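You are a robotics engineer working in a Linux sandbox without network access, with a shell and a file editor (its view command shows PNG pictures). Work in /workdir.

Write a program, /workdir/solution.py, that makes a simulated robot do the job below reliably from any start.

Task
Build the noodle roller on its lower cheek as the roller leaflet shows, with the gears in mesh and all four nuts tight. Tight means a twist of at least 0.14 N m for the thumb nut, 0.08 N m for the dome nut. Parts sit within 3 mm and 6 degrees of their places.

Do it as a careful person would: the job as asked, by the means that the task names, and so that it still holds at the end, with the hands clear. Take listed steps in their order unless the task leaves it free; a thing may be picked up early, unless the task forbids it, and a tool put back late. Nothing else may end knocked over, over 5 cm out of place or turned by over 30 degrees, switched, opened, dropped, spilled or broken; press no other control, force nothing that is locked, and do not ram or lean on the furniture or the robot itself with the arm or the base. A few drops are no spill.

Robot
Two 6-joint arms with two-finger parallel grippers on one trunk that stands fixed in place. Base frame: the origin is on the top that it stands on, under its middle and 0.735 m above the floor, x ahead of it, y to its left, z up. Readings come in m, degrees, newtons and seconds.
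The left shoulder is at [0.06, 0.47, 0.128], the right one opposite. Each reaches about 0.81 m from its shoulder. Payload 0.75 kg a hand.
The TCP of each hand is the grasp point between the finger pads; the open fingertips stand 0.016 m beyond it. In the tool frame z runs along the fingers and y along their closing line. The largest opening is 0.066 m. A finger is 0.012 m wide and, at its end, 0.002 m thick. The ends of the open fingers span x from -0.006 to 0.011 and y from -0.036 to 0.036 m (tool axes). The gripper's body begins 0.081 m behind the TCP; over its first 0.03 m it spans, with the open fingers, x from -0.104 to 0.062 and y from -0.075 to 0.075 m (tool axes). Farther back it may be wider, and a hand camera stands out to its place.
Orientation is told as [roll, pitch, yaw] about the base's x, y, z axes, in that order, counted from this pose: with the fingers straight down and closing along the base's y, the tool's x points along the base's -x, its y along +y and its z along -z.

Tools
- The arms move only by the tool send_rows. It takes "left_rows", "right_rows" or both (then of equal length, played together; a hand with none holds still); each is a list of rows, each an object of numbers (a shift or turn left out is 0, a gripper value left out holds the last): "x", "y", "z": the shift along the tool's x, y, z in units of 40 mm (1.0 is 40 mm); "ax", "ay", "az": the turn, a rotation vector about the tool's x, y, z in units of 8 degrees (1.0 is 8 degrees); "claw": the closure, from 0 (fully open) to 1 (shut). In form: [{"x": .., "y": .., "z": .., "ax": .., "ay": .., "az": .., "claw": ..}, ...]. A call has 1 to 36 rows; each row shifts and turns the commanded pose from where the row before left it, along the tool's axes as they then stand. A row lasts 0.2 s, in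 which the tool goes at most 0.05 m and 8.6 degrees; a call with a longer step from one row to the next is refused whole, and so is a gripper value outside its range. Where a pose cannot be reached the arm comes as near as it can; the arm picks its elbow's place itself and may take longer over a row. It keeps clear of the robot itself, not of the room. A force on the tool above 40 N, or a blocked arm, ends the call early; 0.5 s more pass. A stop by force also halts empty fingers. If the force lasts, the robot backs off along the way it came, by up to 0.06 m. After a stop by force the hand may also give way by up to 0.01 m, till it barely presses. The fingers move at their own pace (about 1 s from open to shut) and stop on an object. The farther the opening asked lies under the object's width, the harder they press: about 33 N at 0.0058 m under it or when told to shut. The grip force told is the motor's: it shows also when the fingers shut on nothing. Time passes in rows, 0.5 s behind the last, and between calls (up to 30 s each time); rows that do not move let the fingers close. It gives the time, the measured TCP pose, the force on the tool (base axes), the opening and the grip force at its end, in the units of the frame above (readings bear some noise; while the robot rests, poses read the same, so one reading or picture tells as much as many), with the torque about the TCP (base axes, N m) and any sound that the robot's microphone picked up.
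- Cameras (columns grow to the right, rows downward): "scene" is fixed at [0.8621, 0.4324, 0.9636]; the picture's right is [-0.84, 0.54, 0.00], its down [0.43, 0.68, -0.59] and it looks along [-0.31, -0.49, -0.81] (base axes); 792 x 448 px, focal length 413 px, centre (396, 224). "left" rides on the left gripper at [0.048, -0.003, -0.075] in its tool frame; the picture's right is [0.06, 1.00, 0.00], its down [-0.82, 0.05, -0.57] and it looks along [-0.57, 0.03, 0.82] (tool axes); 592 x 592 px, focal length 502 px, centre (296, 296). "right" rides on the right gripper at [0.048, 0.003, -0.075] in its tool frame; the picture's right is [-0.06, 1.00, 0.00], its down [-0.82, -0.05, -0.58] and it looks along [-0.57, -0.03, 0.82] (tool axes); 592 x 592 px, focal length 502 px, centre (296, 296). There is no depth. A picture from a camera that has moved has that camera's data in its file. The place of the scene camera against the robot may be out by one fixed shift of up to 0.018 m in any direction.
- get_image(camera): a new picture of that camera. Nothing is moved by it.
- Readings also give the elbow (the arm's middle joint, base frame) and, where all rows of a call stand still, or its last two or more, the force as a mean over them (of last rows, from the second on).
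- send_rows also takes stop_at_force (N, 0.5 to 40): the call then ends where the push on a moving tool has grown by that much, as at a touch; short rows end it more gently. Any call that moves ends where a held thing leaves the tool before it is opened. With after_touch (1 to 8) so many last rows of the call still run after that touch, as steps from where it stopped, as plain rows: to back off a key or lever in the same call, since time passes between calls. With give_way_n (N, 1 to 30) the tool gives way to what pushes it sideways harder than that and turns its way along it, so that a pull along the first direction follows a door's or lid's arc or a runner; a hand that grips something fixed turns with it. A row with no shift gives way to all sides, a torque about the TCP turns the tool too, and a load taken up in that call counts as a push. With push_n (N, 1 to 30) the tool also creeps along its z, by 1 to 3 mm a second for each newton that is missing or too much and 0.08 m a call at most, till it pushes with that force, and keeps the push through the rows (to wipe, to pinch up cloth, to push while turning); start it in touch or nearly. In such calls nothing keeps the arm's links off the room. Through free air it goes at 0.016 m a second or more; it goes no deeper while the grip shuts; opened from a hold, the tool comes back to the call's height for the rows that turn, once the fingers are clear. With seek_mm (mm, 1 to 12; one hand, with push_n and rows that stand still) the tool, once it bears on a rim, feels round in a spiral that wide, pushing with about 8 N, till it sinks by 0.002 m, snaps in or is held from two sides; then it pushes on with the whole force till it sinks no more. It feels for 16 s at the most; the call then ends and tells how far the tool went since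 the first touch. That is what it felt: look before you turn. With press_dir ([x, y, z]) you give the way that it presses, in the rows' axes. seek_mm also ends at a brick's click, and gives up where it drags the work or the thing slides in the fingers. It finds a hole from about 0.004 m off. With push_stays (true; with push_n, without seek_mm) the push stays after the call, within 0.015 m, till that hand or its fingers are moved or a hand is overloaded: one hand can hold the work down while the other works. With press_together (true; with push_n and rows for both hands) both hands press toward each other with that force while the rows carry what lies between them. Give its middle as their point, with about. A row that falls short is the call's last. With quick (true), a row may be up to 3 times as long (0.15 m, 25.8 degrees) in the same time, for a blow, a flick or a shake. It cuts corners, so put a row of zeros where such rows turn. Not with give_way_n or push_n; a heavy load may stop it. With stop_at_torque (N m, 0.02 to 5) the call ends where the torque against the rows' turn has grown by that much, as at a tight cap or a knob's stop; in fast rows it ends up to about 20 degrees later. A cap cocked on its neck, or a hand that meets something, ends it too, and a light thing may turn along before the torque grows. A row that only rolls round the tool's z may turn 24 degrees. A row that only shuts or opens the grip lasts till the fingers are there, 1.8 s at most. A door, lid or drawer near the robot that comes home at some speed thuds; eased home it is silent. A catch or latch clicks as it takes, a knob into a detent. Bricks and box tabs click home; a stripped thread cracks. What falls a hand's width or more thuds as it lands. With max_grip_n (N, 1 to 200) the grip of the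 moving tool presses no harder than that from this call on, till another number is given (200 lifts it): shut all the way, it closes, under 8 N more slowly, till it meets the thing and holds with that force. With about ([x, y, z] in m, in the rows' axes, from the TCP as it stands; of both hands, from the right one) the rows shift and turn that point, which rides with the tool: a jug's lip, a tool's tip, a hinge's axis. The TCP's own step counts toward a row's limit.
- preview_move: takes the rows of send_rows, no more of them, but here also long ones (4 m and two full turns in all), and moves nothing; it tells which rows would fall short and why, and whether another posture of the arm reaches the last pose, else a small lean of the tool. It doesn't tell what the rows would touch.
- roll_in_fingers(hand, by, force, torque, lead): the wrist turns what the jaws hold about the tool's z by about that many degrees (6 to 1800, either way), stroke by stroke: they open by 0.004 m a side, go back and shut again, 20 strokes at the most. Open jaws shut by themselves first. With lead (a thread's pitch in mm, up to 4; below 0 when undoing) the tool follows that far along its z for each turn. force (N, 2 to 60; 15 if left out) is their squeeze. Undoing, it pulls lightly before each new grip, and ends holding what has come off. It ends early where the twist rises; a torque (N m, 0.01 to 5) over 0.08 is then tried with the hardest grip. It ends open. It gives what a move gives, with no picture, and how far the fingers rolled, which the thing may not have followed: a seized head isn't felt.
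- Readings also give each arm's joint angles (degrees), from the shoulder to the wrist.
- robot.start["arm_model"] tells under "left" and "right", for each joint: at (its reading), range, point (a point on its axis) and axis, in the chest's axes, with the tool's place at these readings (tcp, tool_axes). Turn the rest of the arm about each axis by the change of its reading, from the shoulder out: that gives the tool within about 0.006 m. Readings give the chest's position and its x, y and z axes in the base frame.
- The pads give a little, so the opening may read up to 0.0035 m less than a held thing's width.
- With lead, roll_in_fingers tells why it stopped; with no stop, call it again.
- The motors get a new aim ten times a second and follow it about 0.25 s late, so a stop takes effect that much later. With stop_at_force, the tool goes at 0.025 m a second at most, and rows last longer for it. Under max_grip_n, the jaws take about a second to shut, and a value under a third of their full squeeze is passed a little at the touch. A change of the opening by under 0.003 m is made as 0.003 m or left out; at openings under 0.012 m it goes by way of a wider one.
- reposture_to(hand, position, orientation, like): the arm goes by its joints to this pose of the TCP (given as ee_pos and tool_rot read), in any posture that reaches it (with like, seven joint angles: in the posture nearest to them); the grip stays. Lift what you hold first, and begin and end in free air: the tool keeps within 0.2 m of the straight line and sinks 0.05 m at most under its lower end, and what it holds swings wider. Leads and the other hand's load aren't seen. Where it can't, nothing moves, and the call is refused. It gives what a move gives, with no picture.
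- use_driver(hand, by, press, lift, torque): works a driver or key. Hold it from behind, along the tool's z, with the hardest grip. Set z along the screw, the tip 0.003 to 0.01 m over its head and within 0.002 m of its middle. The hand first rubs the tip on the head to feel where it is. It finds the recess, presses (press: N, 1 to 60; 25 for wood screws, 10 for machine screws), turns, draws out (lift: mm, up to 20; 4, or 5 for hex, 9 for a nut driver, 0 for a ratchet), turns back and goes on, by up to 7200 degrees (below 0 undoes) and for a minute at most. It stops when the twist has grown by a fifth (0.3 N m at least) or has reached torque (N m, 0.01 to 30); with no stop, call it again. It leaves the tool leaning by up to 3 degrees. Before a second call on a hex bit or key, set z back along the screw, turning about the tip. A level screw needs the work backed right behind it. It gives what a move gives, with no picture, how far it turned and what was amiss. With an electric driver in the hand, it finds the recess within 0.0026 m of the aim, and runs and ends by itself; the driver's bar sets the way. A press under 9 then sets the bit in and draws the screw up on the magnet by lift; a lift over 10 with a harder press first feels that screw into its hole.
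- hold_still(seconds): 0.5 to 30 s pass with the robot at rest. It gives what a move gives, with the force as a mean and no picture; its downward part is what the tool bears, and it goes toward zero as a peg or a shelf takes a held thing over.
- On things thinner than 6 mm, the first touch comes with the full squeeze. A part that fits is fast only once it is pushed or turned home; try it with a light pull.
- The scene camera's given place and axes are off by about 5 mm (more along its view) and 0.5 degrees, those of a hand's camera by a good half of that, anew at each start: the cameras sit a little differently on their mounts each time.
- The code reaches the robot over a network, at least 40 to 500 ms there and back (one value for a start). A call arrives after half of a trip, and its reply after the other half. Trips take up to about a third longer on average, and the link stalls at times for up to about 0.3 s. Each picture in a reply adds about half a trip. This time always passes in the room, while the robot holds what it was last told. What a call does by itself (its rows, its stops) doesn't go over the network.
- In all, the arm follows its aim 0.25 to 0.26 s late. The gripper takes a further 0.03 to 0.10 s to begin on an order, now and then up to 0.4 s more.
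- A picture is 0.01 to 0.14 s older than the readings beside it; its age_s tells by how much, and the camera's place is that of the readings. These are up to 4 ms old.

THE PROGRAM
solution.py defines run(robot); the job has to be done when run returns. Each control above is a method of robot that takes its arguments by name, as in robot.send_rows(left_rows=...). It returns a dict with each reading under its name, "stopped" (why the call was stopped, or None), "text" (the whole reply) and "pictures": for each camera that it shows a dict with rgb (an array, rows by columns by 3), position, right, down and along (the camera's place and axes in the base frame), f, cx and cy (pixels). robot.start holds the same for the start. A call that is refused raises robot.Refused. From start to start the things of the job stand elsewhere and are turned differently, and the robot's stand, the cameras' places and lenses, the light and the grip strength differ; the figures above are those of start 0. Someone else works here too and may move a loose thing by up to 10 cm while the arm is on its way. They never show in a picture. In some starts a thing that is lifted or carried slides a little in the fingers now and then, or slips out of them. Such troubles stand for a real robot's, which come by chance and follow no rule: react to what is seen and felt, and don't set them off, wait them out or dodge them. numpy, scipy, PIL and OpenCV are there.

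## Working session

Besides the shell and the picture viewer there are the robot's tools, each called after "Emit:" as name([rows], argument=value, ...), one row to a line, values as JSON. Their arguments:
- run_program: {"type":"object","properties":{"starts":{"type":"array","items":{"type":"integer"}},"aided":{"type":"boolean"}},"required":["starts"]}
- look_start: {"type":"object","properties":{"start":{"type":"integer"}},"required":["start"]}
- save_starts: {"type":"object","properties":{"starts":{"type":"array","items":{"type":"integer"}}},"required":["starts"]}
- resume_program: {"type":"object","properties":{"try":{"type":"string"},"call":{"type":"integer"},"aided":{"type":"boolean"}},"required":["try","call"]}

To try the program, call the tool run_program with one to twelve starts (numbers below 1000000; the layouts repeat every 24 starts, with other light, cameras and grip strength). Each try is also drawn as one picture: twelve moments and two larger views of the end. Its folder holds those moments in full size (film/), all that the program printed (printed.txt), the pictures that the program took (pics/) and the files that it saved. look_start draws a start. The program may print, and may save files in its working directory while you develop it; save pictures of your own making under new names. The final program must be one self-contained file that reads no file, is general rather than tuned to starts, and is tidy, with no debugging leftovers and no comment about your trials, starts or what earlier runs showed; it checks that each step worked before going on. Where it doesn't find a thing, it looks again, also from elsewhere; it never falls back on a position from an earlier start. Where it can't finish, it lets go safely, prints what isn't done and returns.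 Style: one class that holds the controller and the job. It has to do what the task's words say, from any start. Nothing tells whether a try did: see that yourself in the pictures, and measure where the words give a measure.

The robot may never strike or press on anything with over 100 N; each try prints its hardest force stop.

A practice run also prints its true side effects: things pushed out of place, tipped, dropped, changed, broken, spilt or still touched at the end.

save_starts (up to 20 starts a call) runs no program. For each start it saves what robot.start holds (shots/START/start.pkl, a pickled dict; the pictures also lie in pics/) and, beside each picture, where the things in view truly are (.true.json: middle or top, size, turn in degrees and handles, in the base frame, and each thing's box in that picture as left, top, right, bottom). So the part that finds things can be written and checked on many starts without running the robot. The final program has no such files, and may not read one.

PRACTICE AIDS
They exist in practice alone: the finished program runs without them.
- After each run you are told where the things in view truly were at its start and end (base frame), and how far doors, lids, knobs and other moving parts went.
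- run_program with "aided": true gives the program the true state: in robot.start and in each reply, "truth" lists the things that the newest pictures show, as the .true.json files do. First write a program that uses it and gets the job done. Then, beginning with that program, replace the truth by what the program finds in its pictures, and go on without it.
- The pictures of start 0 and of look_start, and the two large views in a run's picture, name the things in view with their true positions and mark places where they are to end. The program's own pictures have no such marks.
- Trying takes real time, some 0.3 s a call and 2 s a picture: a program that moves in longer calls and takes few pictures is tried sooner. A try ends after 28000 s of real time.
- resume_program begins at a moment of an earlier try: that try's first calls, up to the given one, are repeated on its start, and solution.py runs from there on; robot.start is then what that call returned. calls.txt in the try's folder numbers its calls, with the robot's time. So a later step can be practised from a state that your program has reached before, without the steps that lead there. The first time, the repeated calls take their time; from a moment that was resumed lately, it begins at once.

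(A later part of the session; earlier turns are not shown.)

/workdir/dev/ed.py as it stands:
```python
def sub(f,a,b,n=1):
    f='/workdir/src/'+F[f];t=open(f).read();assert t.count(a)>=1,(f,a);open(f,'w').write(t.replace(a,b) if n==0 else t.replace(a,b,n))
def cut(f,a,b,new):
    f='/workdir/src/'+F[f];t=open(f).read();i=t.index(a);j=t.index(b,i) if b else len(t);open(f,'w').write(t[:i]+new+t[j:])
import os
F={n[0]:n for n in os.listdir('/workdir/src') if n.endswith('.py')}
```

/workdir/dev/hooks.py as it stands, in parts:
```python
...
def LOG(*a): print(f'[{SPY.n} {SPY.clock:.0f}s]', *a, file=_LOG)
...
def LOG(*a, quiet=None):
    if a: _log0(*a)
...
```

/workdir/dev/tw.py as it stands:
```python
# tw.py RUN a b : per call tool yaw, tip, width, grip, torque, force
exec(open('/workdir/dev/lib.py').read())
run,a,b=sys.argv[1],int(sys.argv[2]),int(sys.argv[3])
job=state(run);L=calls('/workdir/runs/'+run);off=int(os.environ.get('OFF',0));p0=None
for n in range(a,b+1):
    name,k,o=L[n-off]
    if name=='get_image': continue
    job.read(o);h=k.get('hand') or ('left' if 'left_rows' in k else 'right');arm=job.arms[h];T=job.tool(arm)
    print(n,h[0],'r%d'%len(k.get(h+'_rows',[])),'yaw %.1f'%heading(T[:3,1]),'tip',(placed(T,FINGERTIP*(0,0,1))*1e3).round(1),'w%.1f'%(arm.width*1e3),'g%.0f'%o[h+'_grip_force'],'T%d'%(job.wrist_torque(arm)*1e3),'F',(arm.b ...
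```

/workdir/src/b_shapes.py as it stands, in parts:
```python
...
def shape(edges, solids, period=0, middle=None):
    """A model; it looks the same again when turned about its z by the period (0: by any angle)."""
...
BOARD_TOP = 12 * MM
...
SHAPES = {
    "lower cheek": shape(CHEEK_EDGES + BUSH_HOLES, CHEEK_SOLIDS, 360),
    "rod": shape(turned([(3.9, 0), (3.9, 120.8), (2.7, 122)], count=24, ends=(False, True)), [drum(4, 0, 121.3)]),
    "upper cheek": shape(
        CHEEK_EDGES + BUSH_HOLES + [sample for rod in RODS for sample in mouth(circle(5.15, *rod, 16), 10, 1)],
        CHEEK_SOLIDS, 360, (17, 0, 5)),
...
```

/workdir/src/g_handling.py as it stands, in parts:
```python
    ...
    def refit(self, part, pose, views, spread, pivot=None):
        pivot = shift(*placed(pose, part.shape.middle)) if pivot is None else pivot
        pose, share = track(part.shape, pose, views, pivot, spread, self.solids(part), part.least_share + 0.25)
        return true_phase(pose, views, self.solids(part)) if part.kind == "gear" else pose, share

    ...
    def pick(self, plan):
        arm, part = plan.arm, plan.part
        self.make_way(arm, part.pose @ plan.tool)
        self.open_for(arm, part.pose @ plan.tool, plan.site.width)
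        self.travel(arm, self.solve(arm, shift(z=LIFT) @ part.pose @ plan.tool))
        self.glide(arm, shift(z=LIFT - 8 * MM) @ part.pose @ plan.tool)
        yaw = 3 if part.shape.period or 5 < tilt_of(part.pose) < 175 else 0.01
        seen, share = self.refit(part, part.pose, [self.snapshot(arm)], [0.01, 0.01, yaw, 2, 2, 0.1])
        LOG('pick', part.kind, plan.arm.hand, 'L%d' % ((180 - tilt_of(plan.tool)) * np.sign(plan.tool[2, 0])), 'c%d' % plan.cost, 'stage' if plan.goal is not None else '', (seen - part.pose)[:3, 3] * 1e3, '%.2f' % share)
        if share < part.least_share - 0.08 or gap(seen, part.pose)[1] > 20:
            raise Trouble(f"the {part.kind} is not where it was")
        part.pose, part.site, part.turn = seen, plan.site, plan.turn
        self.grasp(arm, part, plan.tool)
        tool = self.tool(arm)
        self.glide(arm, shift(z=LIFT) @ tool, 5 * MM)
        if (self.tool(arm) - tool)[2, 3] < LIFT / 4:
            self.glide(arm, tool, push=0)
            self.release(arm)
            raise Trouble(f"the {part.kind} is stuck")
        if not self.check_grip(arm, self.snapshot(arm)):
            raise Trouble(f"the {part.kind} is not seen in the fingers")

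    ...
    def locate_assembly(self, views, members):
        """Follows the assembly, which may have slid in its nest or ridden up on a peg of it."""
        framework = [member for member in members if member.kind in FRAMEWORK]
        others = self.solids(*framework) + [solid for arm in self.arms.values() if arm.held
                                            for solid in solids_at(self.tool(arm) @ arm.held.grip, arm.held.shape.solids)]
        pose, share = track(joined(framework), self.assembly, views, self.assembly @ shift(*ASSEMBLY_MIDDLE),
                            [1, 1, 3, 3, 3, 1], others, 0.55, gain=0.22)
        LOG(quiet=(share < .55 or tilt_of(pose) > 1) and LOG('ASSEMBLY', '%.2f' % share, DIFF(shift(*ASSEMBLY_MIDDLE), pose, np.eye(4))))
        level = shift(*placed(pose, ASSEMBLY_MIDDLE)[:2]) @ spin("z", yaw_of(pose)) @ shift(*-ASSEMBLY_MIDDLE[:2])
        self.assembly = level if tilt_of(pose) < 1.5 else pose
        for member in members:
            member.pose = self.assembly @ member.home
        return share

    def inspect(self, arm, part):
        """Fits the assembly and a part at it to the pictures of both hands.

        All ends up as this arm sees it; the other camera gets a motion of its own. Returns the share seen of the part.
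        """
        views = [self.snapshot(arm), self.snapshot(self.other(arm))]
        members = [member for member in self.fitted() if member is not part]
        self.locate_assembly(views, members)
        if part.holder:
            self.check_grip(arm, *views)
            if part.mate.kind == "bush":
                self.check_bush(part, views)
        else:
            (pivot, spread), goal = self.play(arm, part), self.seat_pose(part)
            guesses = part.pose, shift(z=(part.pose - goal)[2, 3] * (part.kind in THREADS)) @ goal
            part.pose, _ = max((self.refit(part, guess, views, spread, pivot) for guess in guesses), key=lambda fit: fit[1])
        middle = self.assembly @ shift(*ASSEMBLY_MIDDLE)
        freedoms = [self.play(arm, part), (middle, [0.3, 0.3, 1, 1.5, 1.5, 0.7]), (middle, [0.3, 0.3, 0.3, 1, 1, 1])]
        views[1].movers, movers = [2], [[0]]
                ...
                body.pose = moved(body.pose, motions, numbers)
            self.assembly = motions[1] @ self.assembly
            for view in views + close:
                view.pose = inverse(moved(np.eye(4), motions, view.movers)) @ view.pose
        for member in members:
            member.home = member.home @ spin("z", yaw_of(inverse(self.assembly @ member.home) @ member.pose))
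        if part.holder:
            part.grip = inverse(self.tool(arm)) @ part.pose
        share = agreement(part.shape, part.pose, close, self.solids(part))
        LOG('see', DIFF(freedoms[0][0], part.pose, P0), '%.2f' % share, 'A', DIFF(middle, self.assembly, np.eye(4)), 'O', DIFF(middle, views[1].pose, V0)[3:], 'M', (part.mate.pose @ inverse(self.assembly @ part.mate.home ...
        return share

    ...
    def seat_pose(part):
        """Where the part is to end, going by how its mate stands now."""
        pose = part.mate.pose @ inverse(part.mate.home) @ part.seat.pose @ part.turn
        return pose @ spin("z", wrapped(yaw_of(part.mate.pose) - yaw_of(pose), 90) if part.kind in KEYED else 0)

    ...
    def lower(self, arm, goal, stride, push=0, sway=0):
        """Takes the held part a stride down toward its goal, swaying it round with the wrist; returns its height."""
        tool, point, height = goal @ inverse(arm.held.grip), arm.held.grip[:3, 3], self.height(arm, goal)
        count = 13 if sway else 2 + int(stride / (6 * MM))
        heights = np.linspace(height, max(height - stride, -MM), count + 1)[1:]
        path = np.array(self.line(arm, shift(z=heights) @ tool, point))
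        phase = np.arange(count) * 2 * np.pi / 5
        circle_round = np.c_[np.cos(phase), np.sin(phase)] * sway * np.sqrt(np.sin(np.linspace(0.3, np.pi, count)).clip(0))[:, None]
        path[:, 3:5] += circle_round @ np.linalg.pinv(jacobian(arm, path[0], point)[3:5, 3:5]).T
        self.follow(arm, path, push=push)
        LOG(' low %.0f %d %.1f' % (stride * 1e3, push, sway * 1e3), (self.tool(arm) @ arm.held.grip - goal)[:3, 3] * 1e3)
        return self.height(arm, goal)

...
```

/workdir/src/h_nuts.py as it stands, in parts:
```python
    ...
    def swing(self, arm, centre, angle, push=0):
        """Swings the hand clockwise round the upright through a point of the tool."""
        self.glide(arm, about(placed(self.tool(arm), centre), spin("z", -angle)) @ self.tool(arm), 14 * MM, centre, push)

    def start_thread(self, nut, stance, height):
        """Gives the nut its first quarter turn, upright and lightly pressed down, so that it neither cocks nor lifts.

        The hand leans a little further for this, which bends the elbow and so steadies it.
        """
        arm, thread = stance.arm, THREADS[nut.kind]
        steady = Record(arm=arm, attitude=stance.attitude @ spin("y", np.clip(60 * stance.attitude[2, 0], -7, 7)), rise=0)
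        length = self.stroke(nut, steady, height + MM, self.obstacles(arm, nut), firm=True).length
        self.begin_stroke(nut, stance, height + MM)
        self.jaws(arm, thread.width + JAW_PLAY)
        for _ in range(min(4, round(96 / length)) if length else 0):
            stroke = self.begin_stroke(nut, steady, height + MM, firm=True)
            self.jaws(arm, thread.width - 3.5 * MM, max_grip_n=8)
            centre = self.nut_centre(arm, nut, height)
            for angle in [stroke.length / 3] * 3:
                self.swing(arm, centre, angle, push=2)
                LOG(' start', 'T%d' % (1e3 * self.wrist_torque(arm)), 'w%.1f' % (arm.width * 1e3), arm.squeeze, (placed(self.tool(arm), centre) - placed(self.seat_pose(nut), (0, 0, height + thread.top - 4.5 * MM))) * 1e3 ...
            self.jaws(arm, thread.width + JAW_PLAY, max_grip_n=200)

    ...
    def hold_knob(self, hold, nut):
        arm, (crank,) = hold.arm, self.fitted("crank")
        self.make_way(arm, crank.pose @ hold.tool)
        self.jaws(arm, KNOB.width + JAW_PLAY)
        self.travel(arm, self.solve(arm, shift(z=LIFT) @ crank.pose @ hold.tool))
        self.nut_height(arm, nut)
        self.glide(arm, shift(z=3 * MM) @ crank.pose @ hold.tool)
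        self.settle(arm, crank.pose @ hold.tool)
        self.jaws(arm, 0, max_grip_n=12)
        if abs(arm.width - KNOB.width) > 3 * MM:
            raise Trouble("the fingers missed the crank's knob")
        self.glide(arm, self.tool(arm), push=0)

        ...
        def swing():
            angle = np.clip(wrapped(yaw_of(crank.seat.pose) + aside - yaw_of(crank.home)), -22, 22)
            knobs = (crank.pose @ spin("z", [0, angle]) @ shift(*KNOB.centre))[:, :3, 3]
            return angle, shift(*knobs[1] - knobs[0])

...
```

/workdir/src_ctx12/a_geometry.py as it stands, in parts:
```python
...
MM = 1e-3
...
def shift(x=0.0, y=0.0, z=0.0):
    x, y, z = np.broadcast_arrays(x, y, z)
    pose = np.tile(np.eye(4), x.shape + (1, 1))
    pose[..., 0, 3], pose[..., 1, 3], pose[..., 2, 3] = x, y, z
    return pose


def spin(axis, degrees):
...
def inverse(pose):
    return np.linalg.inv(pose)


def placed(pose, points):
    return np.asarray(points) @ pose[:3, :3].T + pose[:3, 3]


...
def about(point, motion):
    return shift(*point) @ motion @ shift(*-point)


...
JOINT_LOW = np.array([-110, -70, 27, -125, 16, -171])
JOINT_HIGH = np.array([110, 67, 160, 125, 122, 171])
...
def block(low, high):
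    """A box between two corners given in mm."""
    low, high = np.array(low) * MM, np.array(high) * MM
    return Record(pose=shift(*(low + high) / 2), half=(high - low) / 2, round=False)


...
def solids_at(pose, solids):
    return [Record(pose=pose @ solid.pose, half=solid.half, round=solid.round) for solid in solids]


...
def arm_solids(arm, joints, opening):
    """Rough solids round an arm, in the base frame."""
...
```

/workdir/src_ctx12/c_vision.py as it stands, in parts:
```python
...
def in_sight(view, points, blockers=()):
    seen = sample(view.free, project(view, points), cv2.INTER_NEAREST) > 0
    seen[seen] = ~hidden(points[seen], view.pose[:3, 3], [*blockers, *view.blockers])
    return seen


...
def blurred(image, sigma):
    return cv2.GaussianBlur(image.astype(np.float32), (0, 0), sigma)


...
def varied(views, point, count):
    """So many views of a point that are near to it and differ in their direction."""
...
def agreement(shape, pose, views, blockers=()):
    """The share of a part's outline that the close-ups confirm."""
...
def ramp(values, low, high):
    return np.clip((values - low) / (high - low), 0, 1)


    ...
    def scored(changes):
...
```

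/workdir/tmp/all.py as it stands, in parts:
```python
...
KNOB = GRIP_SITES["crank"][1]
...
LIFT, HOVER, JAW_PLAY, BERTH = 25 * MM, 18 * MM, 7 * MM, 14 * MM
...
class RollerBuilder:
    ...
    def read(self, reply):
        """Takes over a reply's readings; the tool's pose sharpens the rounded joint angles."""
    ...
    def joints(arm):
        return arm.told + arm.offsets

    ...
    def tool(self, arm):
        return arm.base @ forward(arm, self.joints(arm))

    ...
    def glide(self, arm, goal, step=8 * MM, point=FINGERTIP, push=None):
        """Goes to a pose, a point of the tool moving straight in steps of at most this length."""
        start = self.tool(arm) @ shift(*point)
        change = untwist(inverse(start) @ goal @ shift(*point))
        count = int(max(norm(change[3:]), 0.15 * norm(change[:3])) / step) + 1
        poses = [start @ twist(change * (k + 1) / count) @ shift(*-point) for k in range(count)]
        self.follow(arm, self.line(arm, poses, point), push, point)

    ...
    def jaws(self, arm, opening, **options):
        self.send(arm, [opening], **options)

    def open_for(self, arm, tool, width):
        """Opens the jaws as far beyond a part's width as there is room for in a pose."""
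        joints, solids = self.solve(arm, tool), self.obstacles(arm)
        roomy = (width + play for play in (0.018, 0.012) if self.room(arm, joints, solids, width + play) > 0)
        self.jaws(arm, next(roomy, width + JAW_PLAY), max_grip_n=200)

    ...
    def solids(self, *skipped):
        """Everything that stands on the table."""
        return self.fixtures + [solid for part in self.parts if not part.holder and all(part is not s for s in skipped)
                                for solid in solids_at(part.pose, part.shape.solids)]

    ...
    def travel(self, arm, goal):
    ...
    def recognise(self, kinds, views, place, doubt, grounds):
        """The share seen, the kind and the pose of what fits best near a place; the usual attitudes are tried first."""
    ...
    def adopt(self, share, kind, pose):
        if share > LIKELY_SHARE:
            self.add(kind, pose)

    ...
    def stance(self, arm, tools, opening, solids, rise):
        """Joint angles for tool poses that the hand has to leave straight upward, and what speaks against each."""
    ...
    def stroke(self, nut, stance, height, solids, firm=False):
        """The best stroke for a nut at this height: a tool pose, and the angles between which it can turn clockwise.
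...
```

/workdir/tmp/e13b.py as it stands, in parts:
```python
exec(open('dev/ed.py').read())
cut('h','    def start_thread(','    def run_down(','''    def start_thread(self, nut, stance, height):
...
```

```bash
cd /workdir && export OMP_NUM_THREADS=1 && cat > tmp/e13c.py <<'E'
exec(open('dev/ed.py').read())
sub('h','''            for angle in [stroke.length / 3] * 3:
                self.swing(arm, centre, angle, push=2)
                LOG(' start',''','''            self.swing(arm, centre, stroke.length, push=2)
            LOG(' start',''')
E
python3 tmp/e13c.py; sed -n 1,95p src/h_nuts.py | cut -c1-150 | sed -n 5,95p; cat src/a_geometry.py | sed -n '/^# -* the arm/,$p' | head -120
```

```text
        """How hard the wrist is turning clockwise."""
        return -forward(arm, arm.told)[:3, 2] @ self.reply[f"{arm.hand}_torque"]

    def nut_height(self, arm, nut):
        """Sees how far above its seat the nut stands."""
        height = (nut.home - nut.seat.pose)[2, 3]
        nut.pose = shift(z=height) @ self.seat_pose(nut)
        share = self.inspect(arm, nut)
        off = (nut.pose - self.seat_pose(nut))[:3, 3]
        LOG('height', off * 1e3, 'was %.1f' % ((nut.home - nut.seat.pose)[2, 3] * 1e3))
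        if share < 0.3 or norm(off[:2]) > 3 * MM or off[2] < -6 * MM:
            raise self.lost(nut) if height > THREAD_START else Trouble(f"the {nut.kind} is not seen on its thread")
        nut.home = shift(z=max(off[2], 0)) @ nut.seat.pose
        return max(off[2], 0)

    def begin_stroke(self, nut, stance, height, firm=False):
        """Brings the open jaws round the nut, ready for a stroke, and returns that stroke."""
        arm = stance.arm
        stroke = self.stroke(nut, stance, height, self.obstacles(arm, nut), firm)
        if not stroke.length:
            raise Trouble(f"there is no room to turn the {nut.kind}")
        swung_back = about(self.seat_pose(nut)[:3, 3], spin("z", -stroke.first))
        start = (swung_back if firm else shift(z=-stance.rise)) @ stroke.tool
        depth = (inverse(start) @ self.tool(arm))[2, 3]
        if depth < -7 * MM:
            self.open_for(arm, start, THREADS[nut.kind].width)
            self.settle(arm, start @ shift(z=depth))
        self.glide(arm, start, 16 * MM)
        self.settle(arm, start)
        LOG('stroke', '%d %d' % (stroke.first, stroke.last), 'bite %.1f' % (stroke.worth / stroke.length * 1e3 - 10), 'q3 %d' % arm.told[2], 'rise %.1
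        return stroke

    def nut_centre(self, arm, nut, height=0):
        """The middle of the nut's gripped band, in the tool's frame."""
        return placed(inverse(self.tool(arm)) @ self.seat_pose(nut), (0, 0, height + THREADS[nut.kind].top - 4.5 * MM))

    def swing(self, arm, centre, angle, push=0):
        """Swings the hand clockwise round the upright through a point of the tool."""
        self.glide(arm, about(placed(self.tool(arm), centre), spin("z", -angle)) @ self.tool(arm), 14 * MM, centre, push)

    def start_thread(self, nut, stance, height):
        """Gives the nut its first quarter turn, upright and lightly pressed down, so that it neither cocks nor lifts.

        The hand leans a little further for this, which bends the elbow and so steadies it.
        """
        arm, thread = stance.arm, THREADS[nut.kind]
        steady = Record(arm=arm, attitude=stance.attitude @ spin("y", np.clip(60 * stance.attitude[2, 0], -7, 7)), rise=0)
        length = self.stroke(nut, steady, height + MM, self.obstacles(arm, nut), firm=True).length
        self.begin_stroke(nut, stance, height + MM)
        self.jaws(arm, thread.width + JAW_PLAY)
        for _ in range(min(4, round(96 / length)) if length else 0):
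            stroke = self.begin_stroke(nut, steady, height + MM, firm=True)
            self.jaws(arm, thread.width - 3.5 * MM, max_grip_n=8)
            centre = self.nut_centre(arm, nut, height)
            self.swing(arm, centre, stroke.length, push=2)
            LOG(' start', 'T%d' % (1e3 * self.wrist_torque(arm)), 'w%.1f' % (arm.width * 1e3), arm.squeeze, (placed(self.tool(arm), centre) - placed(s
            self.jaws(arm, thread.width + JAW_PLAY, max_grip_n=200)

    def run_down(self, nut, stance, height):
        """Turns the nut some way down with a light grip; tells whether it should be on its seat by now.

        The jaws shut only a little below its width, so they cannot shove it if they lose it.
        """
        arm, thread = stance.arm, THREADS[nut.kind]
        target = height - 3 * MM if height > THREAD_START else -0.3 * MM
        stroke, rises = self.begin_stroke(nut, stance, max(target, 0)), []
        aim = self.aim_for(arm, self.solve(arm, shift(z=-stance.rise) @ stroke.tool))
        first, last = aim @ spin("z", [stroke.first, stroke.last])
        while height > target and len(rises) < 16:
            self.send(arm, [thread.width + JAW_PLAY, first, thread.width - 3.5 * MM, last], max_grip_n=8)
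            strayed = (self.tool(arm) - stroke.tool)[:3, 3]
            if arm.squeeze < 1 and not rises:
                raise self.lost(nut)
            rises.append(strayed[2])
            LOG(' roll T%d' % (1e3 * self.wrist_torque(arm)), 'w%.1f' % (arm.width * 1e3), self.reply[arm.hand + '_grip_force'], strayed * 1e3)
            if arm.squeeze < 1 or arm.width < thread.width - 2.3 * MM:
                break
            height += stance.attitude[2, 2] * thread.pitch * stroke.length / 360
            nut.home = shift(z=max(height, 0)) @ nut.seat.pose
            if abs(sum(rises[-2:])) > 6 * MM or norm(strayed[:2]) > 3 * MM:
                break
        stance.rise = np.clip(stance.rise + sum(rises) / (len(rises) + 2), -2 * MM, 3 * MM)
        self.send(arm, [thread.width + JAW_PLAY, aim @ spin("z", stroke.first / 3)], max_grip_n=200)
        stance.drags.append(0.01 - self.wrist_torque(arm))
        return height <= 0

    @staticmethod
    def is_tight(twists, wanted):
        """Whether the last of these noisy readings show a twist; the fewer they are, the further they must exceed it."""
        counts = np.arange(1, len(twists) + 1)
        margins = np.where(counts < 48, 0.17 / np.sqrt(counts), 0)
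# ---------------------------------------------------------------- the arm

UPPER_ARM, FOREARM, HAND_LENGTH, ELBOW_CROOK = 0.30587, 0.3, 0.19975, 11.226
JOINT_LOW = np.array([-110, -70, 27, -125, 16, -171])
JOINT_HIGH = np.array([110, 67, 160, 125, 122, 171])
DEAD_BAND, BAND_PER_LEVER = np.array([0.22, 0.1, 0.53, 0.15, 0.13, 0.3]), np.array([0, 72, 0, 0, 0, 0])
LEAD, LEAD_PER_LEVER = np.array([0, 0.33, 0.3, 0, 0, 0]), np.array([0, 167, 170, 170, 170, 0])
FRICTION_DOUBT = np.array([[[1, tie], [tie, 1]] for tie in (0.5, 0.3, 0.3, 0.8, 0.8, 0.8)]) * np.array(
    [0.12, 0.3, 0.3, 0.1, 0.13, 0.1])[:, None, None] ** 2
AIM_NOISE = np.array([0.08, 0.12, 0.2, 0.25, 0.22, 0.25])
STIFFNESS = np.array([1.4, 4.2, 4.1, 0.7, 1.5, 0.28])
STICKY = np.arange(6) < 3
LEAST_MOTION = np.array([0.025, 0.025, 0.035, 0.1, 0.07, 0.2])
SAG = np.array([0, 0.25, 0, 0, 0, 0])
PARKED = np.array([-15.0, -25, 95, 0, 70, 0])
FULL_OPENING = 0.0662
WRIST_DRAG = 0.09
FINGERTIP = np.array([3.4, 0, 16.5]) * MM


def links(arm, joints):
    """Poses of the elbow, the wrist and the tool in the base frame for six joint angles."""
    q = np.moveaxis(np.asarray(joints, float), -1, 0)
    side = SIDE[arm.hand]
    elbow = shift(*arm.shoulder) @ spin("z", side * q[0]) @ spin("y", q[1] + ELBOW_CROOK) @ shift(z=UPPER_ARM)
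    wrist = elbow @ spin("y", q[2] - ELBOW_CROOK) @ shift(z=FOREARM) @ spin("z", side * q[3]) @ spin("y", q[4])
    return elbow, wrist, wrist @ spin("z", side * q[5]) @ shift(z=HAND_LENGTH)


def forward(arm, joints):
    return links(arm, joints)[2]


def jacobian(arm, joints, point=(0, 0, 0)):
    """Turn (radians) and shift of a point of the tool for a degree of each joint, in the base frame."""
    elbow, wrist, tool = links(arm, joints)
    side = SIDE[arm.hand]
    axes = np.array([(0, 0, side), elbow[:3, 1], elbow[:3, 1], side * unit(wrist[:3, 3] - elbow[:3, 3]),
                     wrist[:3, 1], side * tool[:3, 2]])
    levers = placed(tool, point) - ([arm.shoulder] * 2 + [elbow[:3, 3]] + [wrist[:3, 3]] * 3)
    return np.radians(np.c_[axes, np.cross(axes, levers)].T)


def backward(arm, pose):
    """Joint angles for tool poses in the base frame; out of reach, the elbow comes out straight."""
    side = SIDE[arm.hand]
    wrist = pose[..., :3, 3] - HAND_LENGTH * pose[..., :3, 2] - arm.shoulder
    bend = np.arccos(np.clip((norm(wrist) ** 2 - UPPER_ARM ** 2 - FOREARM ** 2) / (2 * UPPER_ARM * FOREARM), -1, 1))
    lift = np.arctan2(norm(wrist[..., :2]), wrist[..., 2])
    lift = np.degrees(lift - np.arctan2(FOREARM * np.sin(bend), UPPER_ARM + FOREARM * np.cos(bend)))
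    swing, bend = heading(wrist), np.degrees(bend)
    rest = np.swapaxes(spin("z", swing) @ spin("y", lift + bend), -1, -2) @ pose
    roll = np.degrees(np.arctan2(rest[..., 2, 1], -rest[..., 2, 0]))
    return np.stack([side * swing, lift - ELBOW_CROOK, bend + ELBOW_CROOK, side * heading(rest[..., :3, 2]),
                     tilt_of(rest), side * roll], -1)


def joint_margin(joints):
    """How far the joints are from their limits, and the wrist from passing over the shoulder."""
    return np.minimum(np.minimum(joints - JOINT_LOW, JOINT_HIGH - joints).min(-1), 3 * (joints @ (0, 1, 0.5, 0, 0, 0) - 5))


def box_points(low, high, spacing=11):
    """Points over the faces of a box; all in mm."""
    ranges = [np.linspace(a, b, 2 + int((b - a) / spacing)) for a, b in zip(low, high)]
    points = np.stack(grid(*ranges), 1)
    return points[((points == low) | (points == high)).any(1)]


def finger_points():
    """Points over the finger on the +y side of shut jaws, in mm from its tip."""
    points = []
    for back in (0, 3, 6, 10, 15, 21, 28, 37, 48, 59, 69, 80):
        half = 5 + 0.22 * back + 0.0014 * back ** 2 if back < 75 else 20
        for x in np.linspace(-half, half, 3 + int(half / 7)):
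            points += [(x, y, -back) for y in (0, min(1 + 0.44 * back, 23))]
    return np.array(points)


FINGER = FINGERTIP + finger_points() * MM
HAND_BODY = np.vstack([
    box_points((-16, -75, -101), (19, 75, -76), 9),
    box_points((19, -35, -106), (35, 35, -95)),
    box_points((-28, -60, -104), (-27, 60, -89), 9),
    box_points((-26, -30, -215), (26, 30, -101), 15),
    box_points((-68, -17, -135), (-26, 17, -108), 14),
    placed(shift(-85, 0, -105) @ spin("y", 25), box_points((-20, -27, -13), (20, 27, 13))),
    placed(shift(52.5, 0, -84) @ spin("y", -35), box_points((-8, -11, -8), (8, 11, 8))),
]) * MM
HAND_CORNERS = HAND_BODY[ConvexHull(HAND_BODY).vertices]
HAND_MARGIN = np.r_[np.tile(np.clip(0.05 * (FINGERTIP[2] - FINGER[:, 2]), 0, 3 * MM), 2), [4 * MM] * len(HAND_BODY)]
UPPER_ARM_BALLS = placed(shift(z=-UPPER_ARM) @ spin("y", -ELBOW_CROOK), MM * np.array(
    [(0, 0, z) for z in range(120, 240, 20)] + [(x, y, z) for x, z in ((0, 250), (0, 290), (50, 300)) for y in (-22, 22)]))
LIMB_RADII = np.repeat([31, 48, 47, 42], [6, 6, 8, 2]) * MM


def hand_points(opening):
    finger = FINGER + (0, opening / 2, 0)
    return np.vstack([finger, finger * (1, -1, 1), HAND_BODY])


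# ---------------------------------------------------------------- solids

def block(low, high):
    """A box between two corners given in mm."""
    low, high = np.array(low) * MM, np.array(high) * MM
    return Record(pose=shift(*(low + high) / 2), half=(high - low) / 2, round=False)


def drum(radius, bottom, top, x=0, y=0):
    """An upright cylinder given in mm."""
    return Record(pose=shift(x * MM, y * MM, (bottom + top) * MM / 2),
                  half=np.array([radius, radius, (top - bottom) / 2]) * MM, round=True)


def solids_at(pose, solids):
    return [Record(pose=pose @ solid.pose, half=solid.half, round=solid.round) for solid in solids]


def distances(points, solid):
```

```bash
cd /workdir && grep -E 'TROUBLE' runs/026_*/log.txt | grep -v start87 | cut -c6-150; grep -E '^\[(9[89][0-9]|10[0-1][0-9]) ' runs/026_start84/log.txt | sed -E 's/ +/ /g' | cut -c1-150 | head -14; export OMP_NUM_THREADS=1; timeout 300 python3 dev/tw.py 026_start84 986 998; grep -H DONE runs/026_*/log.txt | cut -c6-60
```

```text
026_start75/log.txt:[301 616s] TROUBLE the left arm reported: stopped in row 6 (left hand): the held thing left the tool; the commanded pose is n
026_start77/log.txt:[121 202s] TROUBLE the bush is not where it was
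026_start79/log.txt:[712 1458s] TROUBLE the gear is not where it was
026_start84/log.txt:[997 1899s] TROUBLE the right hand has come down on something
026_start86/log.txt:[104 196s] TROUBLE the left arm reported: stopped in row 5 (left hand): the held thing left the tool; the commanded pose is n
026_start86/log.txt:[1005 2069s] TROUBLE the left arm reported: stopped in row 1 (right hand): the force on the tool passed its limit at 40 N (th
026_start88/log.txt:[238 418s] TROUBLE the short roller does not enter
026_start89/log.txt:[159 257s] TROUBLE the right arm reported: stopped in row 4 (right hand): the held thing left the tool; the commanded pose is
026_start89/log.txt:[177 297s] TROUBLE the short roller is not where it was
[989 1857s] see [ 0.28 -0.06 0. -0.22 0.08 0.19] 0.71 A [-0.15 -0.19 -0.63 0.45 0.29 0.04] O [-0.96 1.17 0.74] M [-0.65 0.32]
[989 1857s] height [-0.73 -0.75 5.8 ] was 6.1
[989 1857s] crank off -0.9
[989 1857s] screw left 24 c43
[993 1893s] see [ 0.18 -0.03 0. 0.46 -0.33 0.46] 0.71 A [-0.01 -0.35 -0.54 0.09 -0.29 0.21] O [-1.18 0.49 0.76] M [-0.39 -0.01]
[993 1893s] height [-1.09 -0.06 6.18] was 5.8
[997 1899s] TROUBLE the right hand has come down on something
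[997 1899s] aside None 43.63652076254543
[997 1899s] screw left 24 c43
[1001 1931s] see [-0.13 0.31 -0. 0.42 -0.33 0.54] 0.67 A [ 0.28 -0.18 -0.51 0.63 -0.68 -0.16] O [-0.79 0.05 0.45] M [0.06 0.15]
[1001 1931s] height [-0.82 0.65 6.34] was 6.2
[1012 1944s] see [-0.11 -0.15 -0. 0.12 0.34 0.19] 0.66 A [-0.13 -0.32 -0.47 0.72 0.15 -0.17] O [ 0.59 0.14 -0.08] M [-0. 0.]
[1012 1944s] height [-0.21 0.25 6.05] was 6.3
986 r r1 yaw 116.5 tip [-39.6 -14.6 174.5] w22.8 g0 T-116 F [-0.  3.  0.] t1855
987 r r7 yaw 116.4 tip [-40.7 -14.4 197.8] w22.8 g0 T-60 F [-7. -9. -5.] t1857
990 r r1 yaw 116.4 tip [-40.8 -14.4 198. ] w22.8 g0 T-40 F [-7. -9. -4.] t1888
991 r r21 yaw 0.3 tip [-41.8 -13.3 199.8] w22.8 g0 T-10 F [1. 1. 2.] t1893
994 r r3 yaw -0.9 tip [-42.6 -12.4 188.8] w23.1 g1 T-121 F [ 4.  2. 10.] t1896
995 r r2 yaw -0.6 tip [-44.4 -11.  187.9] w23.1 g1 T-209 F [-6. -4. 11.] t1897
996 r r2 yaw -0.5 tip [-43.6 -10.1 188.4] w23.1 g1 T-164 F [-5. -2. 13.] t1898
997 r r2 yaw -0.4 tip [-43.7  -9.8 188.3] w23.1 g1 T-257 F [-7. -2. 11.] t1899
998 r r1 yaw -0.3 tip [-40.1 -16.5 168.9] w22.8 g0 T-125 F [1. 1. 3.] t1930
026_start73/log.txt:[1280 2354s] DONE
026_start75/log.txt:[1389 3002s] DONE
026_start77/log.txt:[933 1687s] DONE
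026_start79/log.txt:[924 1906s] DONE
026_start81/log.txt:[991 1938s] DONE
026_start83/log.txt:[984 1851s] DONE
026_start84/log.txt:[1216 2289s] DONE
026_start86/log.txt:[1113 2279s] DONE
026_start88/log.txt:[1009 1841s] DONE
026_start89/log.txt:[1035 1938s] DONE
026_start90/log.txt:[1021 2254s] DONE
```

```bash
cd /workdir && export OMP_NUM_THREADS=1 && cat > tmp/e13d.py <<'E'
exec(open('dev/ed.py').read())
sub('h','''        self.jaws(arm, KNOB.width + JAW_PLAY)
        self.travel(''','''        self.open_for(arm, crank.pose @ hold.tool, KNOB.width)
        self.travel(''')
E
python3 tmp/e13d.py; cat src/*.py | grep -v '^ *LOG(' > tmp/final.py; cat > dev/lint.py <<'E'
import ast,sys,re,builtins
t=open(sys.argv[1]).read();T=ast.parse(t)
loads={n.id for n in ast.walk(T) if isinstance(n,ast.Name) and isinstance(n.ctx,ast.Load)};attrs={n.attr for n in ast.walk(T) if isinstance(n,ast.Attribute) and isinstance(n.ctx,ast.Load)}
stores={n.id for n in ast.walk(T) if isinstance(n,ast.Name) and not isinstance(n.ctx,ast.Load)}|{a.arg for a in ast.walk(T) if isinstance(a,ast.arg)}|{n.name for n in ast.walk(T) if isinstance(n,(ast.FunctionDef,ast.ClassDef,ast.ExceptHandler))}|{(a.asname or a.name) for a in ast.walk(T) if isinstance(a,ast.alias)}
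print('undefined',loads-stores-set(dir(builtins)))
print('unused global',sorted(x for x in stores-loads-attrs if x))
for f in ast.walk(T):
    if isinstance(f,ast.FunctionDef):
        L={n.id for n in ast.walk(f) if isinstance(n,ast.Name) and isinstance(n.ctx,ast.Load)}
        S={n.id for n in ast.walk(f) if isinstance(n,ast.Name) and isinstance(n.ctx,ast.Store)}|{a.arg for a in f.args.args}
        if S-L-{'_'}: print(f.name,S-L-{'_'})
        if f.end_lineno-f.lineno>36: print('long',f.name,f.end_lineno-f.lineno)
print('attr never read',{n.attr for n in ast.walk(T) if isinstance(n,ast.Attribute) and isinstance(n.ctx,ast.Store)}.union(k.arg for c in ast.walk(T) if isinstance(c,ast.Call) and getattr(c.func,'id','')=='Record' for k in c.keywords)-attrs)
import collections
L=[len(l) for l in t.split('\n')];print(len(L),'lines; >120:',sum(l>120 for l in L),'>125:',sum(l>125 for l in L),max(L))
E
python3 dev/lint.py tmp/final.py; awk 'length>125 {print FILENAME": "FNR": "length}' src/*.py | while IFS=: read f n l; do sed -n "${n}p" $f | grep -v '^ *LOG(' | sed "s|^|$f $n |"; done | cut -c1-200; head -30 tmp/final.py
```

```text
undefined set()
unused global ['_', '__init__']
find_board {'blue'}
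long inspect 39
attr never read {None}
2491 lines; >120: 22 >125: 5 132
src/c_vision.py  372             "white": neutral * ramp(bright, 0, 0.5), "steel": neutral * ramp(bright, -0.7, -0.3), "red": ramp(warm, 1.1, 1.4)}
src/c_vision.py  450         changes, poses = scored(np.vstack([leaders, np.resize(leaders, (draws, 6)) + chance.normal(0, share, (draws, 6)) * scales]))
src/c_vision.py  519     shape, views, paints = SHAPES["upper cheek"], varied([view for view in views if in_sight(view, place[None])[0]], place, 6), []
src/d_control.py  269         """Corners of a free way to the goal, or None: ways branch out from both ends, straight up at first, until two meet."""
src/g_handling.py  206         circle_round = np.c_[np.cos(phase), np.sin(phase)] * sway * np.sqrt(np.sin(np.linspace(0.3, np.pi, count)).clip(0))[:, None]
"""Builds the noodle roller with two tilted hands, by fitting part models to the hand cameras' pictures.

Poses are 4x4 matrices in metres, angles are degrees. The working frame is the roller board's: its origin
is on the table under the middle of the lower cheek's bush holes, and x points to the cheek's foot.
"""
from collections import Counter
from contextlib import suppress
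from functools import partial
from itertools import product
from types import SimpleNamespace as Record

import cv2
import numpy as np
from scipy.optimize import least_squares
from scipy.spatial import ConvexHull
from scipy.spatial.transform import Rotation

MM = 1e-3
HANDS = ("left", "right")
SIDE = {"left": -1, "right": 1}


# ---------------------------------------------------------------- frames

def shift(x=0.0, y=0.0, z=0.0):
    x, y, z = np.broadcast_arrays(x, y, z)
    pose = np.tile(np.eye(4), x.shape + (1, 1))
    pose[..., 0, 3], pose[..., 1, 3], pose[..., 2, 3] = x, y, z
    return pose
```

```bash
cd /workdir && for f in src/*.py; do grep -nE '^.{121,}$' $f | grep -vE '^[0-9]+: *LOG\(' | sed "s|^|${f:4:1} |"; done; grep -n -B3 -A6 'blue' src/c_vision.py | sed -n 1,40p
```

```text
a 166:    return np.minimum(np.minimum(joints - JOINT_LOW, JOINT_HIGH - joints).min(-1), 3 * (joints @ (0, 1, 0.5, 0, 0, 0) - 5))
a 199:    [(0, 0, z) for z in range(120, 240, 20)] + [(x, y, z) for x, z in ((0, 250), (0, 290), (50, 300)) for y in (-22, 22)]))
b 125:                               for solid in solids_at(spin("z", angle), [block((-15.3, -1.7, 0), (15.3, 1.7, 10))])], 90),
c 372:            "white": neutral * ramp(bright, 0, 0.5), "steel": neutral * ramp(bright, -0.7, -0.3), "red": ramp(warm, 1.1, 1.4)}
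c 450:        changes, poses = scored(np.vstack([leaders, np.resize(leaders, (draws, 6)) + chance.normal(0, share, (draws, 6)) * scales]))
c 457:    """A model's pose fitted to the views, and the share seen of it; if that is not enough, a wider spread is scanned."""
c 466:        wider = (fitted(guess, (4, 3, 3)) for guess in scan(shape, pose, views, pivot, 3 * spread * (spread >= 1), blockers))
c 472:    """The pose of a part that rests near a place, in one of these attitudes on one of these heights, and its share seen."""
c 519:    shape, views, paints = SHAPES["upper cheek"], varied([view for view in views if in_sight(view, place[None])[0]], place, 6), []
c 532:        poses, turns = np.resize(leaders, (4000, 4, 4)), chance.normal(0, (min(turn, 30), min(turn, 30), turn), (4000, 3))
d 5:SURVEY = [(30, 50, 15, 0), (-10, -20, 35, 10), (-50, 190, 15, 0), (-70, 370, 15, 0), (70, 390, 15, 0), (220, 370, 10, 10),
d 205:        return solids_at(arm.base, arm_solids(arm, self.joints(arm) if joints is None else joints, opening or arm.width))
d 269:        """Corners of a free way to the goal, or None: ways branch out from both ends, straight up at first, until two meet."""
e 21:                    self.adopt(*self.recognise(wanted, views, place, 7 * MM, np.linspace(BOARD_TOP, 0, 1 if inland else 6)))
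g 123:                                            for solid in solids_at(self.tool(arm) @ arm.held.grip, arm.held.shape.solids)]
g 148:            part.pose, _ = max((self.refit(part, guess, views, spread, pivot) for guess in guesses), key=lambda fit: fit[1])
g 206:        circle_round = np.c_[np.cos(phase), np.sin(phase)] * sway * np.sqrt(np.sin(np.linspace(0.3, np.pi, count)).clip(0))[:, None]
g 272:            self.glide(arm, shift(z=13 * MM) @ self.seat_pose(gear) @ inverse(gear.grip), point=gear.grip[:3, 3], push=0)
g 277:        """Counts a part as fitted if it stands in its seat, or a nut at the start of its thread; tells whether it does."""
h 43:        self.glide(arm, about(placed(self.tool(arm), centre), spin("z", -angle)) @ self.tool(arm), 14 * MM, centre, push)
h 51:        steady = Record(arm=arm, attitude=stance.attitude @ spin("y", np.clip(60 * stance.attitude[2, 0], -7, 7)), rise=0)
h 93:        """Whether the last of these noisy readings show a twist; the fewer they are, the further they must exceed it."""
53-
54-
55-def redness(view):
56:    red, green, blue = cv2.split(blurred(view.rgb, 0.8))
57:    return np.clip((red - 2 * green + blue) / (red + 30), 0, 0.3) / 0.3
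58-
59-
60-def white_line(view):
61-    """How much brighter than the mat around it each pixel is."""
62-    image = blurred(view.rgb, 0.8)
63:    red, green, blue = cv2.split(cv2.morphologyEx(image, cv2.MORPH_OPEN, np.ones((9, 9))))
64:    return blurred(np.log((image[..., 2] + 20) / (blue + 20)) * ((red < 1.1 * green) & (blue > 0.7 * green)), 1.2)
65-
66-
67-def outline_in(view, edges, pose, blockers=(), rim_only=False):
68-    """Those edge samples of a model that show in a view, with their pixels and outward normals."""
69-    sight = placed(inverse(pose), view.pose[:3, 3]) - edges[:, :3]
70-    first, second = (sight * edges[:, 6:9]).sum(1) > 0, (sight * edges[:, 9:12]).sum(1) > 0
--
223-    """The board's pose in the frame of the scene camera's given pose, and how well it matches (0 to 1)."""
224-    cell = 4 * MM
225-    xs, ys = np.arange(0.05, 1.0, cell), np.arange(-0.72, 0.72, cell)
226:    red, green, blue = cv2.split(blurred(view.rgb, 0.8))
227-    mat = plan_view(view, np.clip((1.17 - red / (green + 1)) * 8, 0, 1) * (green > 35), BOARD_TOP, xs, ys)
228-    paint = plan_view(view, redness(view), 0.028, xs, ys)
229-    best = (-np.inf, None)
230-    for yaw in np.arange(-24, 24.1, 1.5):
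231-        def drawn(*outlines):
232-            image = np.zeros((121, 221), np.float32)
--
246-
247-def find_leaflet(view):
248-    """The pose of the leaflet that leans behind the board."""
249:    red, _, blue = cv2.split(blurred(view.rgb, 1))
250:    paper = blurred(np.clip(blue / (red + 1) - 0.55, 0, 0.25) * np.clip(blue / 60 - 1, 0, 1), 1.5)
251-    edges, best = LEAFLET.edges, (-np.inf, None)
252-    inward = np.cross(edges[:, 3:6], (0, 0, 1)) * 5 * MM
253-    x, y = grid(np.arange(-0.22, -0.08, 3 * MM), np.arange(-0.12, 0.12, 4 * MM))
254-    places = np.c_[x, y, 0 * x][:, None]
255-    for yaw in range(-20, 21):
```

```bash
cd /workdir && export OMP_NUM_THREADS=1 && sed -n 122,125p src/b_shapes.py; sed -n 370,372p src/c_vision.py; sed -n 197,199p src/a_geometry.py; cat > tmp/e13e.py <<'E'
exec(open('dev/ed.py').read())
sub('a','''    return np.minimum(np.minimum(joints - JOINT_LOW, JOINT_HIGH - joints).min(-1), 3 * (joints @ (0, 1, 0.5, 0, 0, 0) - 5))''',
'''    to_limits = np.minimum(joints - JOINT_LOW, JOINT_HIGH - joints).min(-1)
    return np.minimum(to_limits, 3 * (joints @ (0, 1, 0.5, 0, 0, 0) - 5))''')
sub('a','''range(120, 240, 20)] + [(x, y, z)''','''range(120, 240, 20)]
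    + [(x, y, z)''')
sub('b','''for solid in solids_at(spin("z", angle), [block((-15.3, -1.7, 0), (15.3, 1.7, 10))])], 90),''','''for solid in solids_at(spin("z", angle), [block((-15.3, -1.7, 0), (15.3, 1.7, 10))])],
        90),''')
sub('c',''', "red": ramp(warm, 1.1, 1.4)}''',''',
            "red": ramp(warm, 1.1, 1.4)}''')
sub('c','''        changes, poses = scored(np.vstack([leaders, np.resize(leaders, (draws, 6)) + chance.normal(0, share, (draws, 6)) * scales]))''',
'''        offspring = np.resize(leaders, (draws, 6)) + chance.normal(0, share, (draws, 6)) * scales
        changes, poses = scored(np.vstack([leaders, offspring]))''')
sub('c','''and the share seen of it; if that is not enough, a wider spread is scanned.''','''and the share seen of it; if that is too low, it is sought more widely.''')
sub('c','''"""The pose of a part that rests near a place, in one of these attitudes on one of these heights, and its share seen."""''','''"""The pose and the share seen of a part resting near a place, in one of the attitudes on one of the grounds."""''')
sub('c','''    shape, views, paints = SHAPES["upper cheek"], varied([view for view in views if in_sight(view, place[None])[0]], place, 6), []''',
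'''    shape, paints = SHAPES["upper cheek"], []
    views = varied([view for view in views if in_sight(view, place[None])[0]], place, 6)''')
sub('c','''        poses, turns = np.resize(leaders, (4000, 4, 4)), chance.normal(0, (min(turn, 30), min(turn, 30), turn), (4000, 3))''',
'''        poses = np.resize(leaders, (4000, 4, 4))
        turns = chance.normal(0, (min(turn, 30), min(turn, 30), turn), (4000, 3))''')
sub('c','''    red, green, blue = cv2.split(blurred(view.rgb, 0.8))
    mat =''','''    red, green, _ = cv2.split(blurred(view.rgb, 0.8))
    mat =''')
cut('d','SURVEY = [','POSTS = ','''SURVEY = [(30, 50, 15, 0), (-10, -20, 35, 10), (-50, 190, 15, 0), (-70, 370, 15, 0), (70, 390, 15, 0),
          (220, 370, 10, 10), (220, 200, 10, 15), (210, 30, 10, 20), (40, 30, 0, 35), (220, 120, -25, 35),
          (210, 330, 25, 30), (40, 400, 30, 25), (-70, 340, -20, 25), (-30, 150, -30, 30)]
''')
sub('d','''        return solids_at(arm.base, arm_solids(arm, self.joints(arm) if joints is None else joints, opening or arm.width))''',
'''        joints = self.joints(arm) if joints is None else joints
        return solids_at(arm.base, arm_solids(arm, joints, opening or arm.width))''')
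sub('d','''or None: ways branch out from both ends, straight up at first, until two meet.''','''or None: ways branch out from both ends until two of them meet.''')
sub('e','''                    self.adopt(*self.recognise(wanted, views, place, 7 * MM, np.linspace(BOARD_TOP, 0, 1 if inland else 6)))''',
'''                    grounds = np.linspace(BOARD_TOP, 0, 1 if inland else 6)
                    self.adopt(*self.recognise(wanted, views, place, 7 * MM, grounds))''')
sub('g','''        others = self.solids(*framework) + [solid for arm in self.arms.values() if arm.held
                                            for solid in solids_at(self.tool(arm) @ arm.held.grip, arm.held.shape.solids)]
''','''        others = self.solids(*framework)
        for arm in self.arms.values():
            others += solids_at(self.tool(arm) @ arm.held.grip, arm.held.shape.solids) if arm.held else []
''')
sub('g','''            part.pose, _ = max((self.refit(part, guess, views, spread, pivot) for guess in guesses), key=lambda fit: fit[1])
''','''            fits = [self.refit(part, guess, views, spread, pivot) for guess in guesses]
            part.pose, _ = max(fits, key=lambda fit: fit[1])
        share = self.fit_together(arm, part, members, views)
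        if part.holder:
            part.grip = inverse(self.tool(arm)) @ part.pose
        return share

    def fit_together(self, arm, part, members, views):
        """Refines the poses of a part, of the assembly and of its members in one fit; returns the part's share seen.

        All ends up as this arm sees it; the other camera gets a motion of its own.
        """
''')
sub('g','''        """Fits the assembly and a part at it to the pictures of both hands.

        All ends up as this arm sees it; the other camera gets a motion of its own. Returns the share seen of the part.
        """
''','''        """Fits the assembly and a part at it to the pictures of both hands; returns the share seen of the part."""
''')
sub('g','''        if part.holder:
            part.grip = inverse(self.tool(arm)) @ part.pose
        share = agreement(''','''        share = agreement(''')
sub('g','''        phase = np.arange(count) * 2 * np.pi / 5
        circle_round = np.c_[np.cos(phase), np.sin(phase)] * sway * np.sqrt(np.sin(np.linspace(0.3, np.pi, count)).clip(0))[:, None]
''','''        phase, swell = np.arange(count) * 2 * np.pi / 5, np.sqrt(np.sin(np.linspace(0.3, np.pi, count)).clip(0))
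        circle_round = np.c_[np.cos(phase), np.sin(phase)] * sway * swell[:, None]
''')
sub('g','''            self.glide(arm, shift(z=13 * MM) @ self.seat_pose(gear) @ inverse(gear.grip), point=gear.grip[:3, 3], push=0)
''','''            turned = shift(z=13 * MM) @ self.seat_pose(gear) @ inverse(gear.grip)
            self.glide(arm, turned, point=gear.grip[:3, 3], push=0)
''')
sub('g','''"""Counts a part as fitted if it stands in its seat, or a nut at the start of its thread; tells whether it does."""''','''"""Counts a part as fitted if it stands in its seat, or a nut on its thread; tells whether it does."""''')
sub('h','''        self.glide(arm, about(placed(self.tool(arm), centre), spin("z", -angle)) @ self.tool(arm), 14 * MM, centre, push)
''','''        tool = self.tool(arm)
        self.glide(arm, about(placed(tool, centre), spin("z", -angle)) @ tool, 14 * MM, centre, push)
''')
sub('h','''        steady = Record(arm=arm, attitude=stance.attitude @ spin("y", np.clip(60 * stance.attitude[2, 0], -7, 7)), rise=0)
''','''        further = spin("y", np.clip(60 * stance.attitude[2, 0], -7, 7))
        steady = Record(arm=arm, attitude=stance.attitude @ further, rise=0)
''')
sub('h','''the fewer they are, the further they must exceed it.''','''the fewer they are, the more they must exceed it.''')
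E
python3 tmp/e13e.py; grep -n -A4 'share = agreement(part.shape, part.pose, close' src/g_handling.py | cut -c1-120; sed -n 119,130p src/b_shapes.py
```

```text
    "gear": shape(
        prism(gear_outline(), 0, 10) + mouth(square(8.35), 10, 1) + mouth(square(8.35), 0, -1),
        [drum(11.6, 0, 10)] + [solid for angle in range(0, 180, 30)
                               for solid in solids_at(spin("z", angle), [block((-15.3, -1.7, 0), (15.3, 1.7, 10))])], 90),
    maps = {"brass": ramp(yellow, 0.7, 1.4) * ramp(yellow - ground, 0.4, 0.9) * (bright > -1.6),
            "black": np.maximum(neutral * ramp(bright, 0.1, -0.3), dark),
            "white": neutral * ramp(bright, 0, 0.5), "steel": neutral * ramp(bright, -0.7, -0.3), "red": ramp(warm, 1.1, 1.4)}
HAND_MARGIN = np.r_[np.tile(np.clip(0.05 * (FINGERTIP[2] - FINGER[:, 2]), 0, 3 * MM), 2), [4 * MM] * len(HAND_BODY)]
UPPER_ARM_BALLS = placed(shift(z=-UPPER_ARM) @ spin("y", -ELBOW_CROOK), MM * np.array(
    [(0, 0, z) for z in range(120, 240, 20)] + [(x, y, z) for x, z in ((0, 250), (0, 290), (50, 300)) for y in (-22, 22)]))
179:        share = agreement(part.shape, part.pose, close, self.solids(part))
180-        LOG('see', DIFF(freedoms[0][0], part.pose, P0), '%.2f' % share, 'A', DIFF(middle, self.assembly, np.eye(4)),
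181-        return share
182-
183-    def check_bush(self, roller, views):
    "dome nut": shape(
        prism(circle(10.8), 0.4, 11.4) + turned([(10.4, 11.4), (8.4, 16), (4.3, 19.1)], ends=(False, True))
        + mouth(circle(3.8, count=16), 0, -1), [drum(10.8, 0.4, 11.4), drum(8.4, 11.4, 16), drum(4.3, 16, 19)]),
    "gear": shape(
        prism(gear_outline(), 0, 10) + mouth(square(8.35), 10, 1) + mouth(square(8.35), 0, -1),
        [drum(11.6, 0, 10)] + [solid for angle in range(0, 180, 30)
                               for solid in solids_at(spin("z", angle), [block((-15.3, -1.7, 0), (15.3, 1.7, 10))])],
        90),
    "crank": shape(
        prism(circle(9.5), 0, 16) + prism(rectangle(0, 60, -5.55, 5.55), 11.6, 15.6)
        + turned([(4.6, 16), (8.1, 21), (8.1, 42), (4.6, 46.2)], 55)
        + mouth(square(8.4), 16, 1) + mouth(square(8.4), 0, -1),
```

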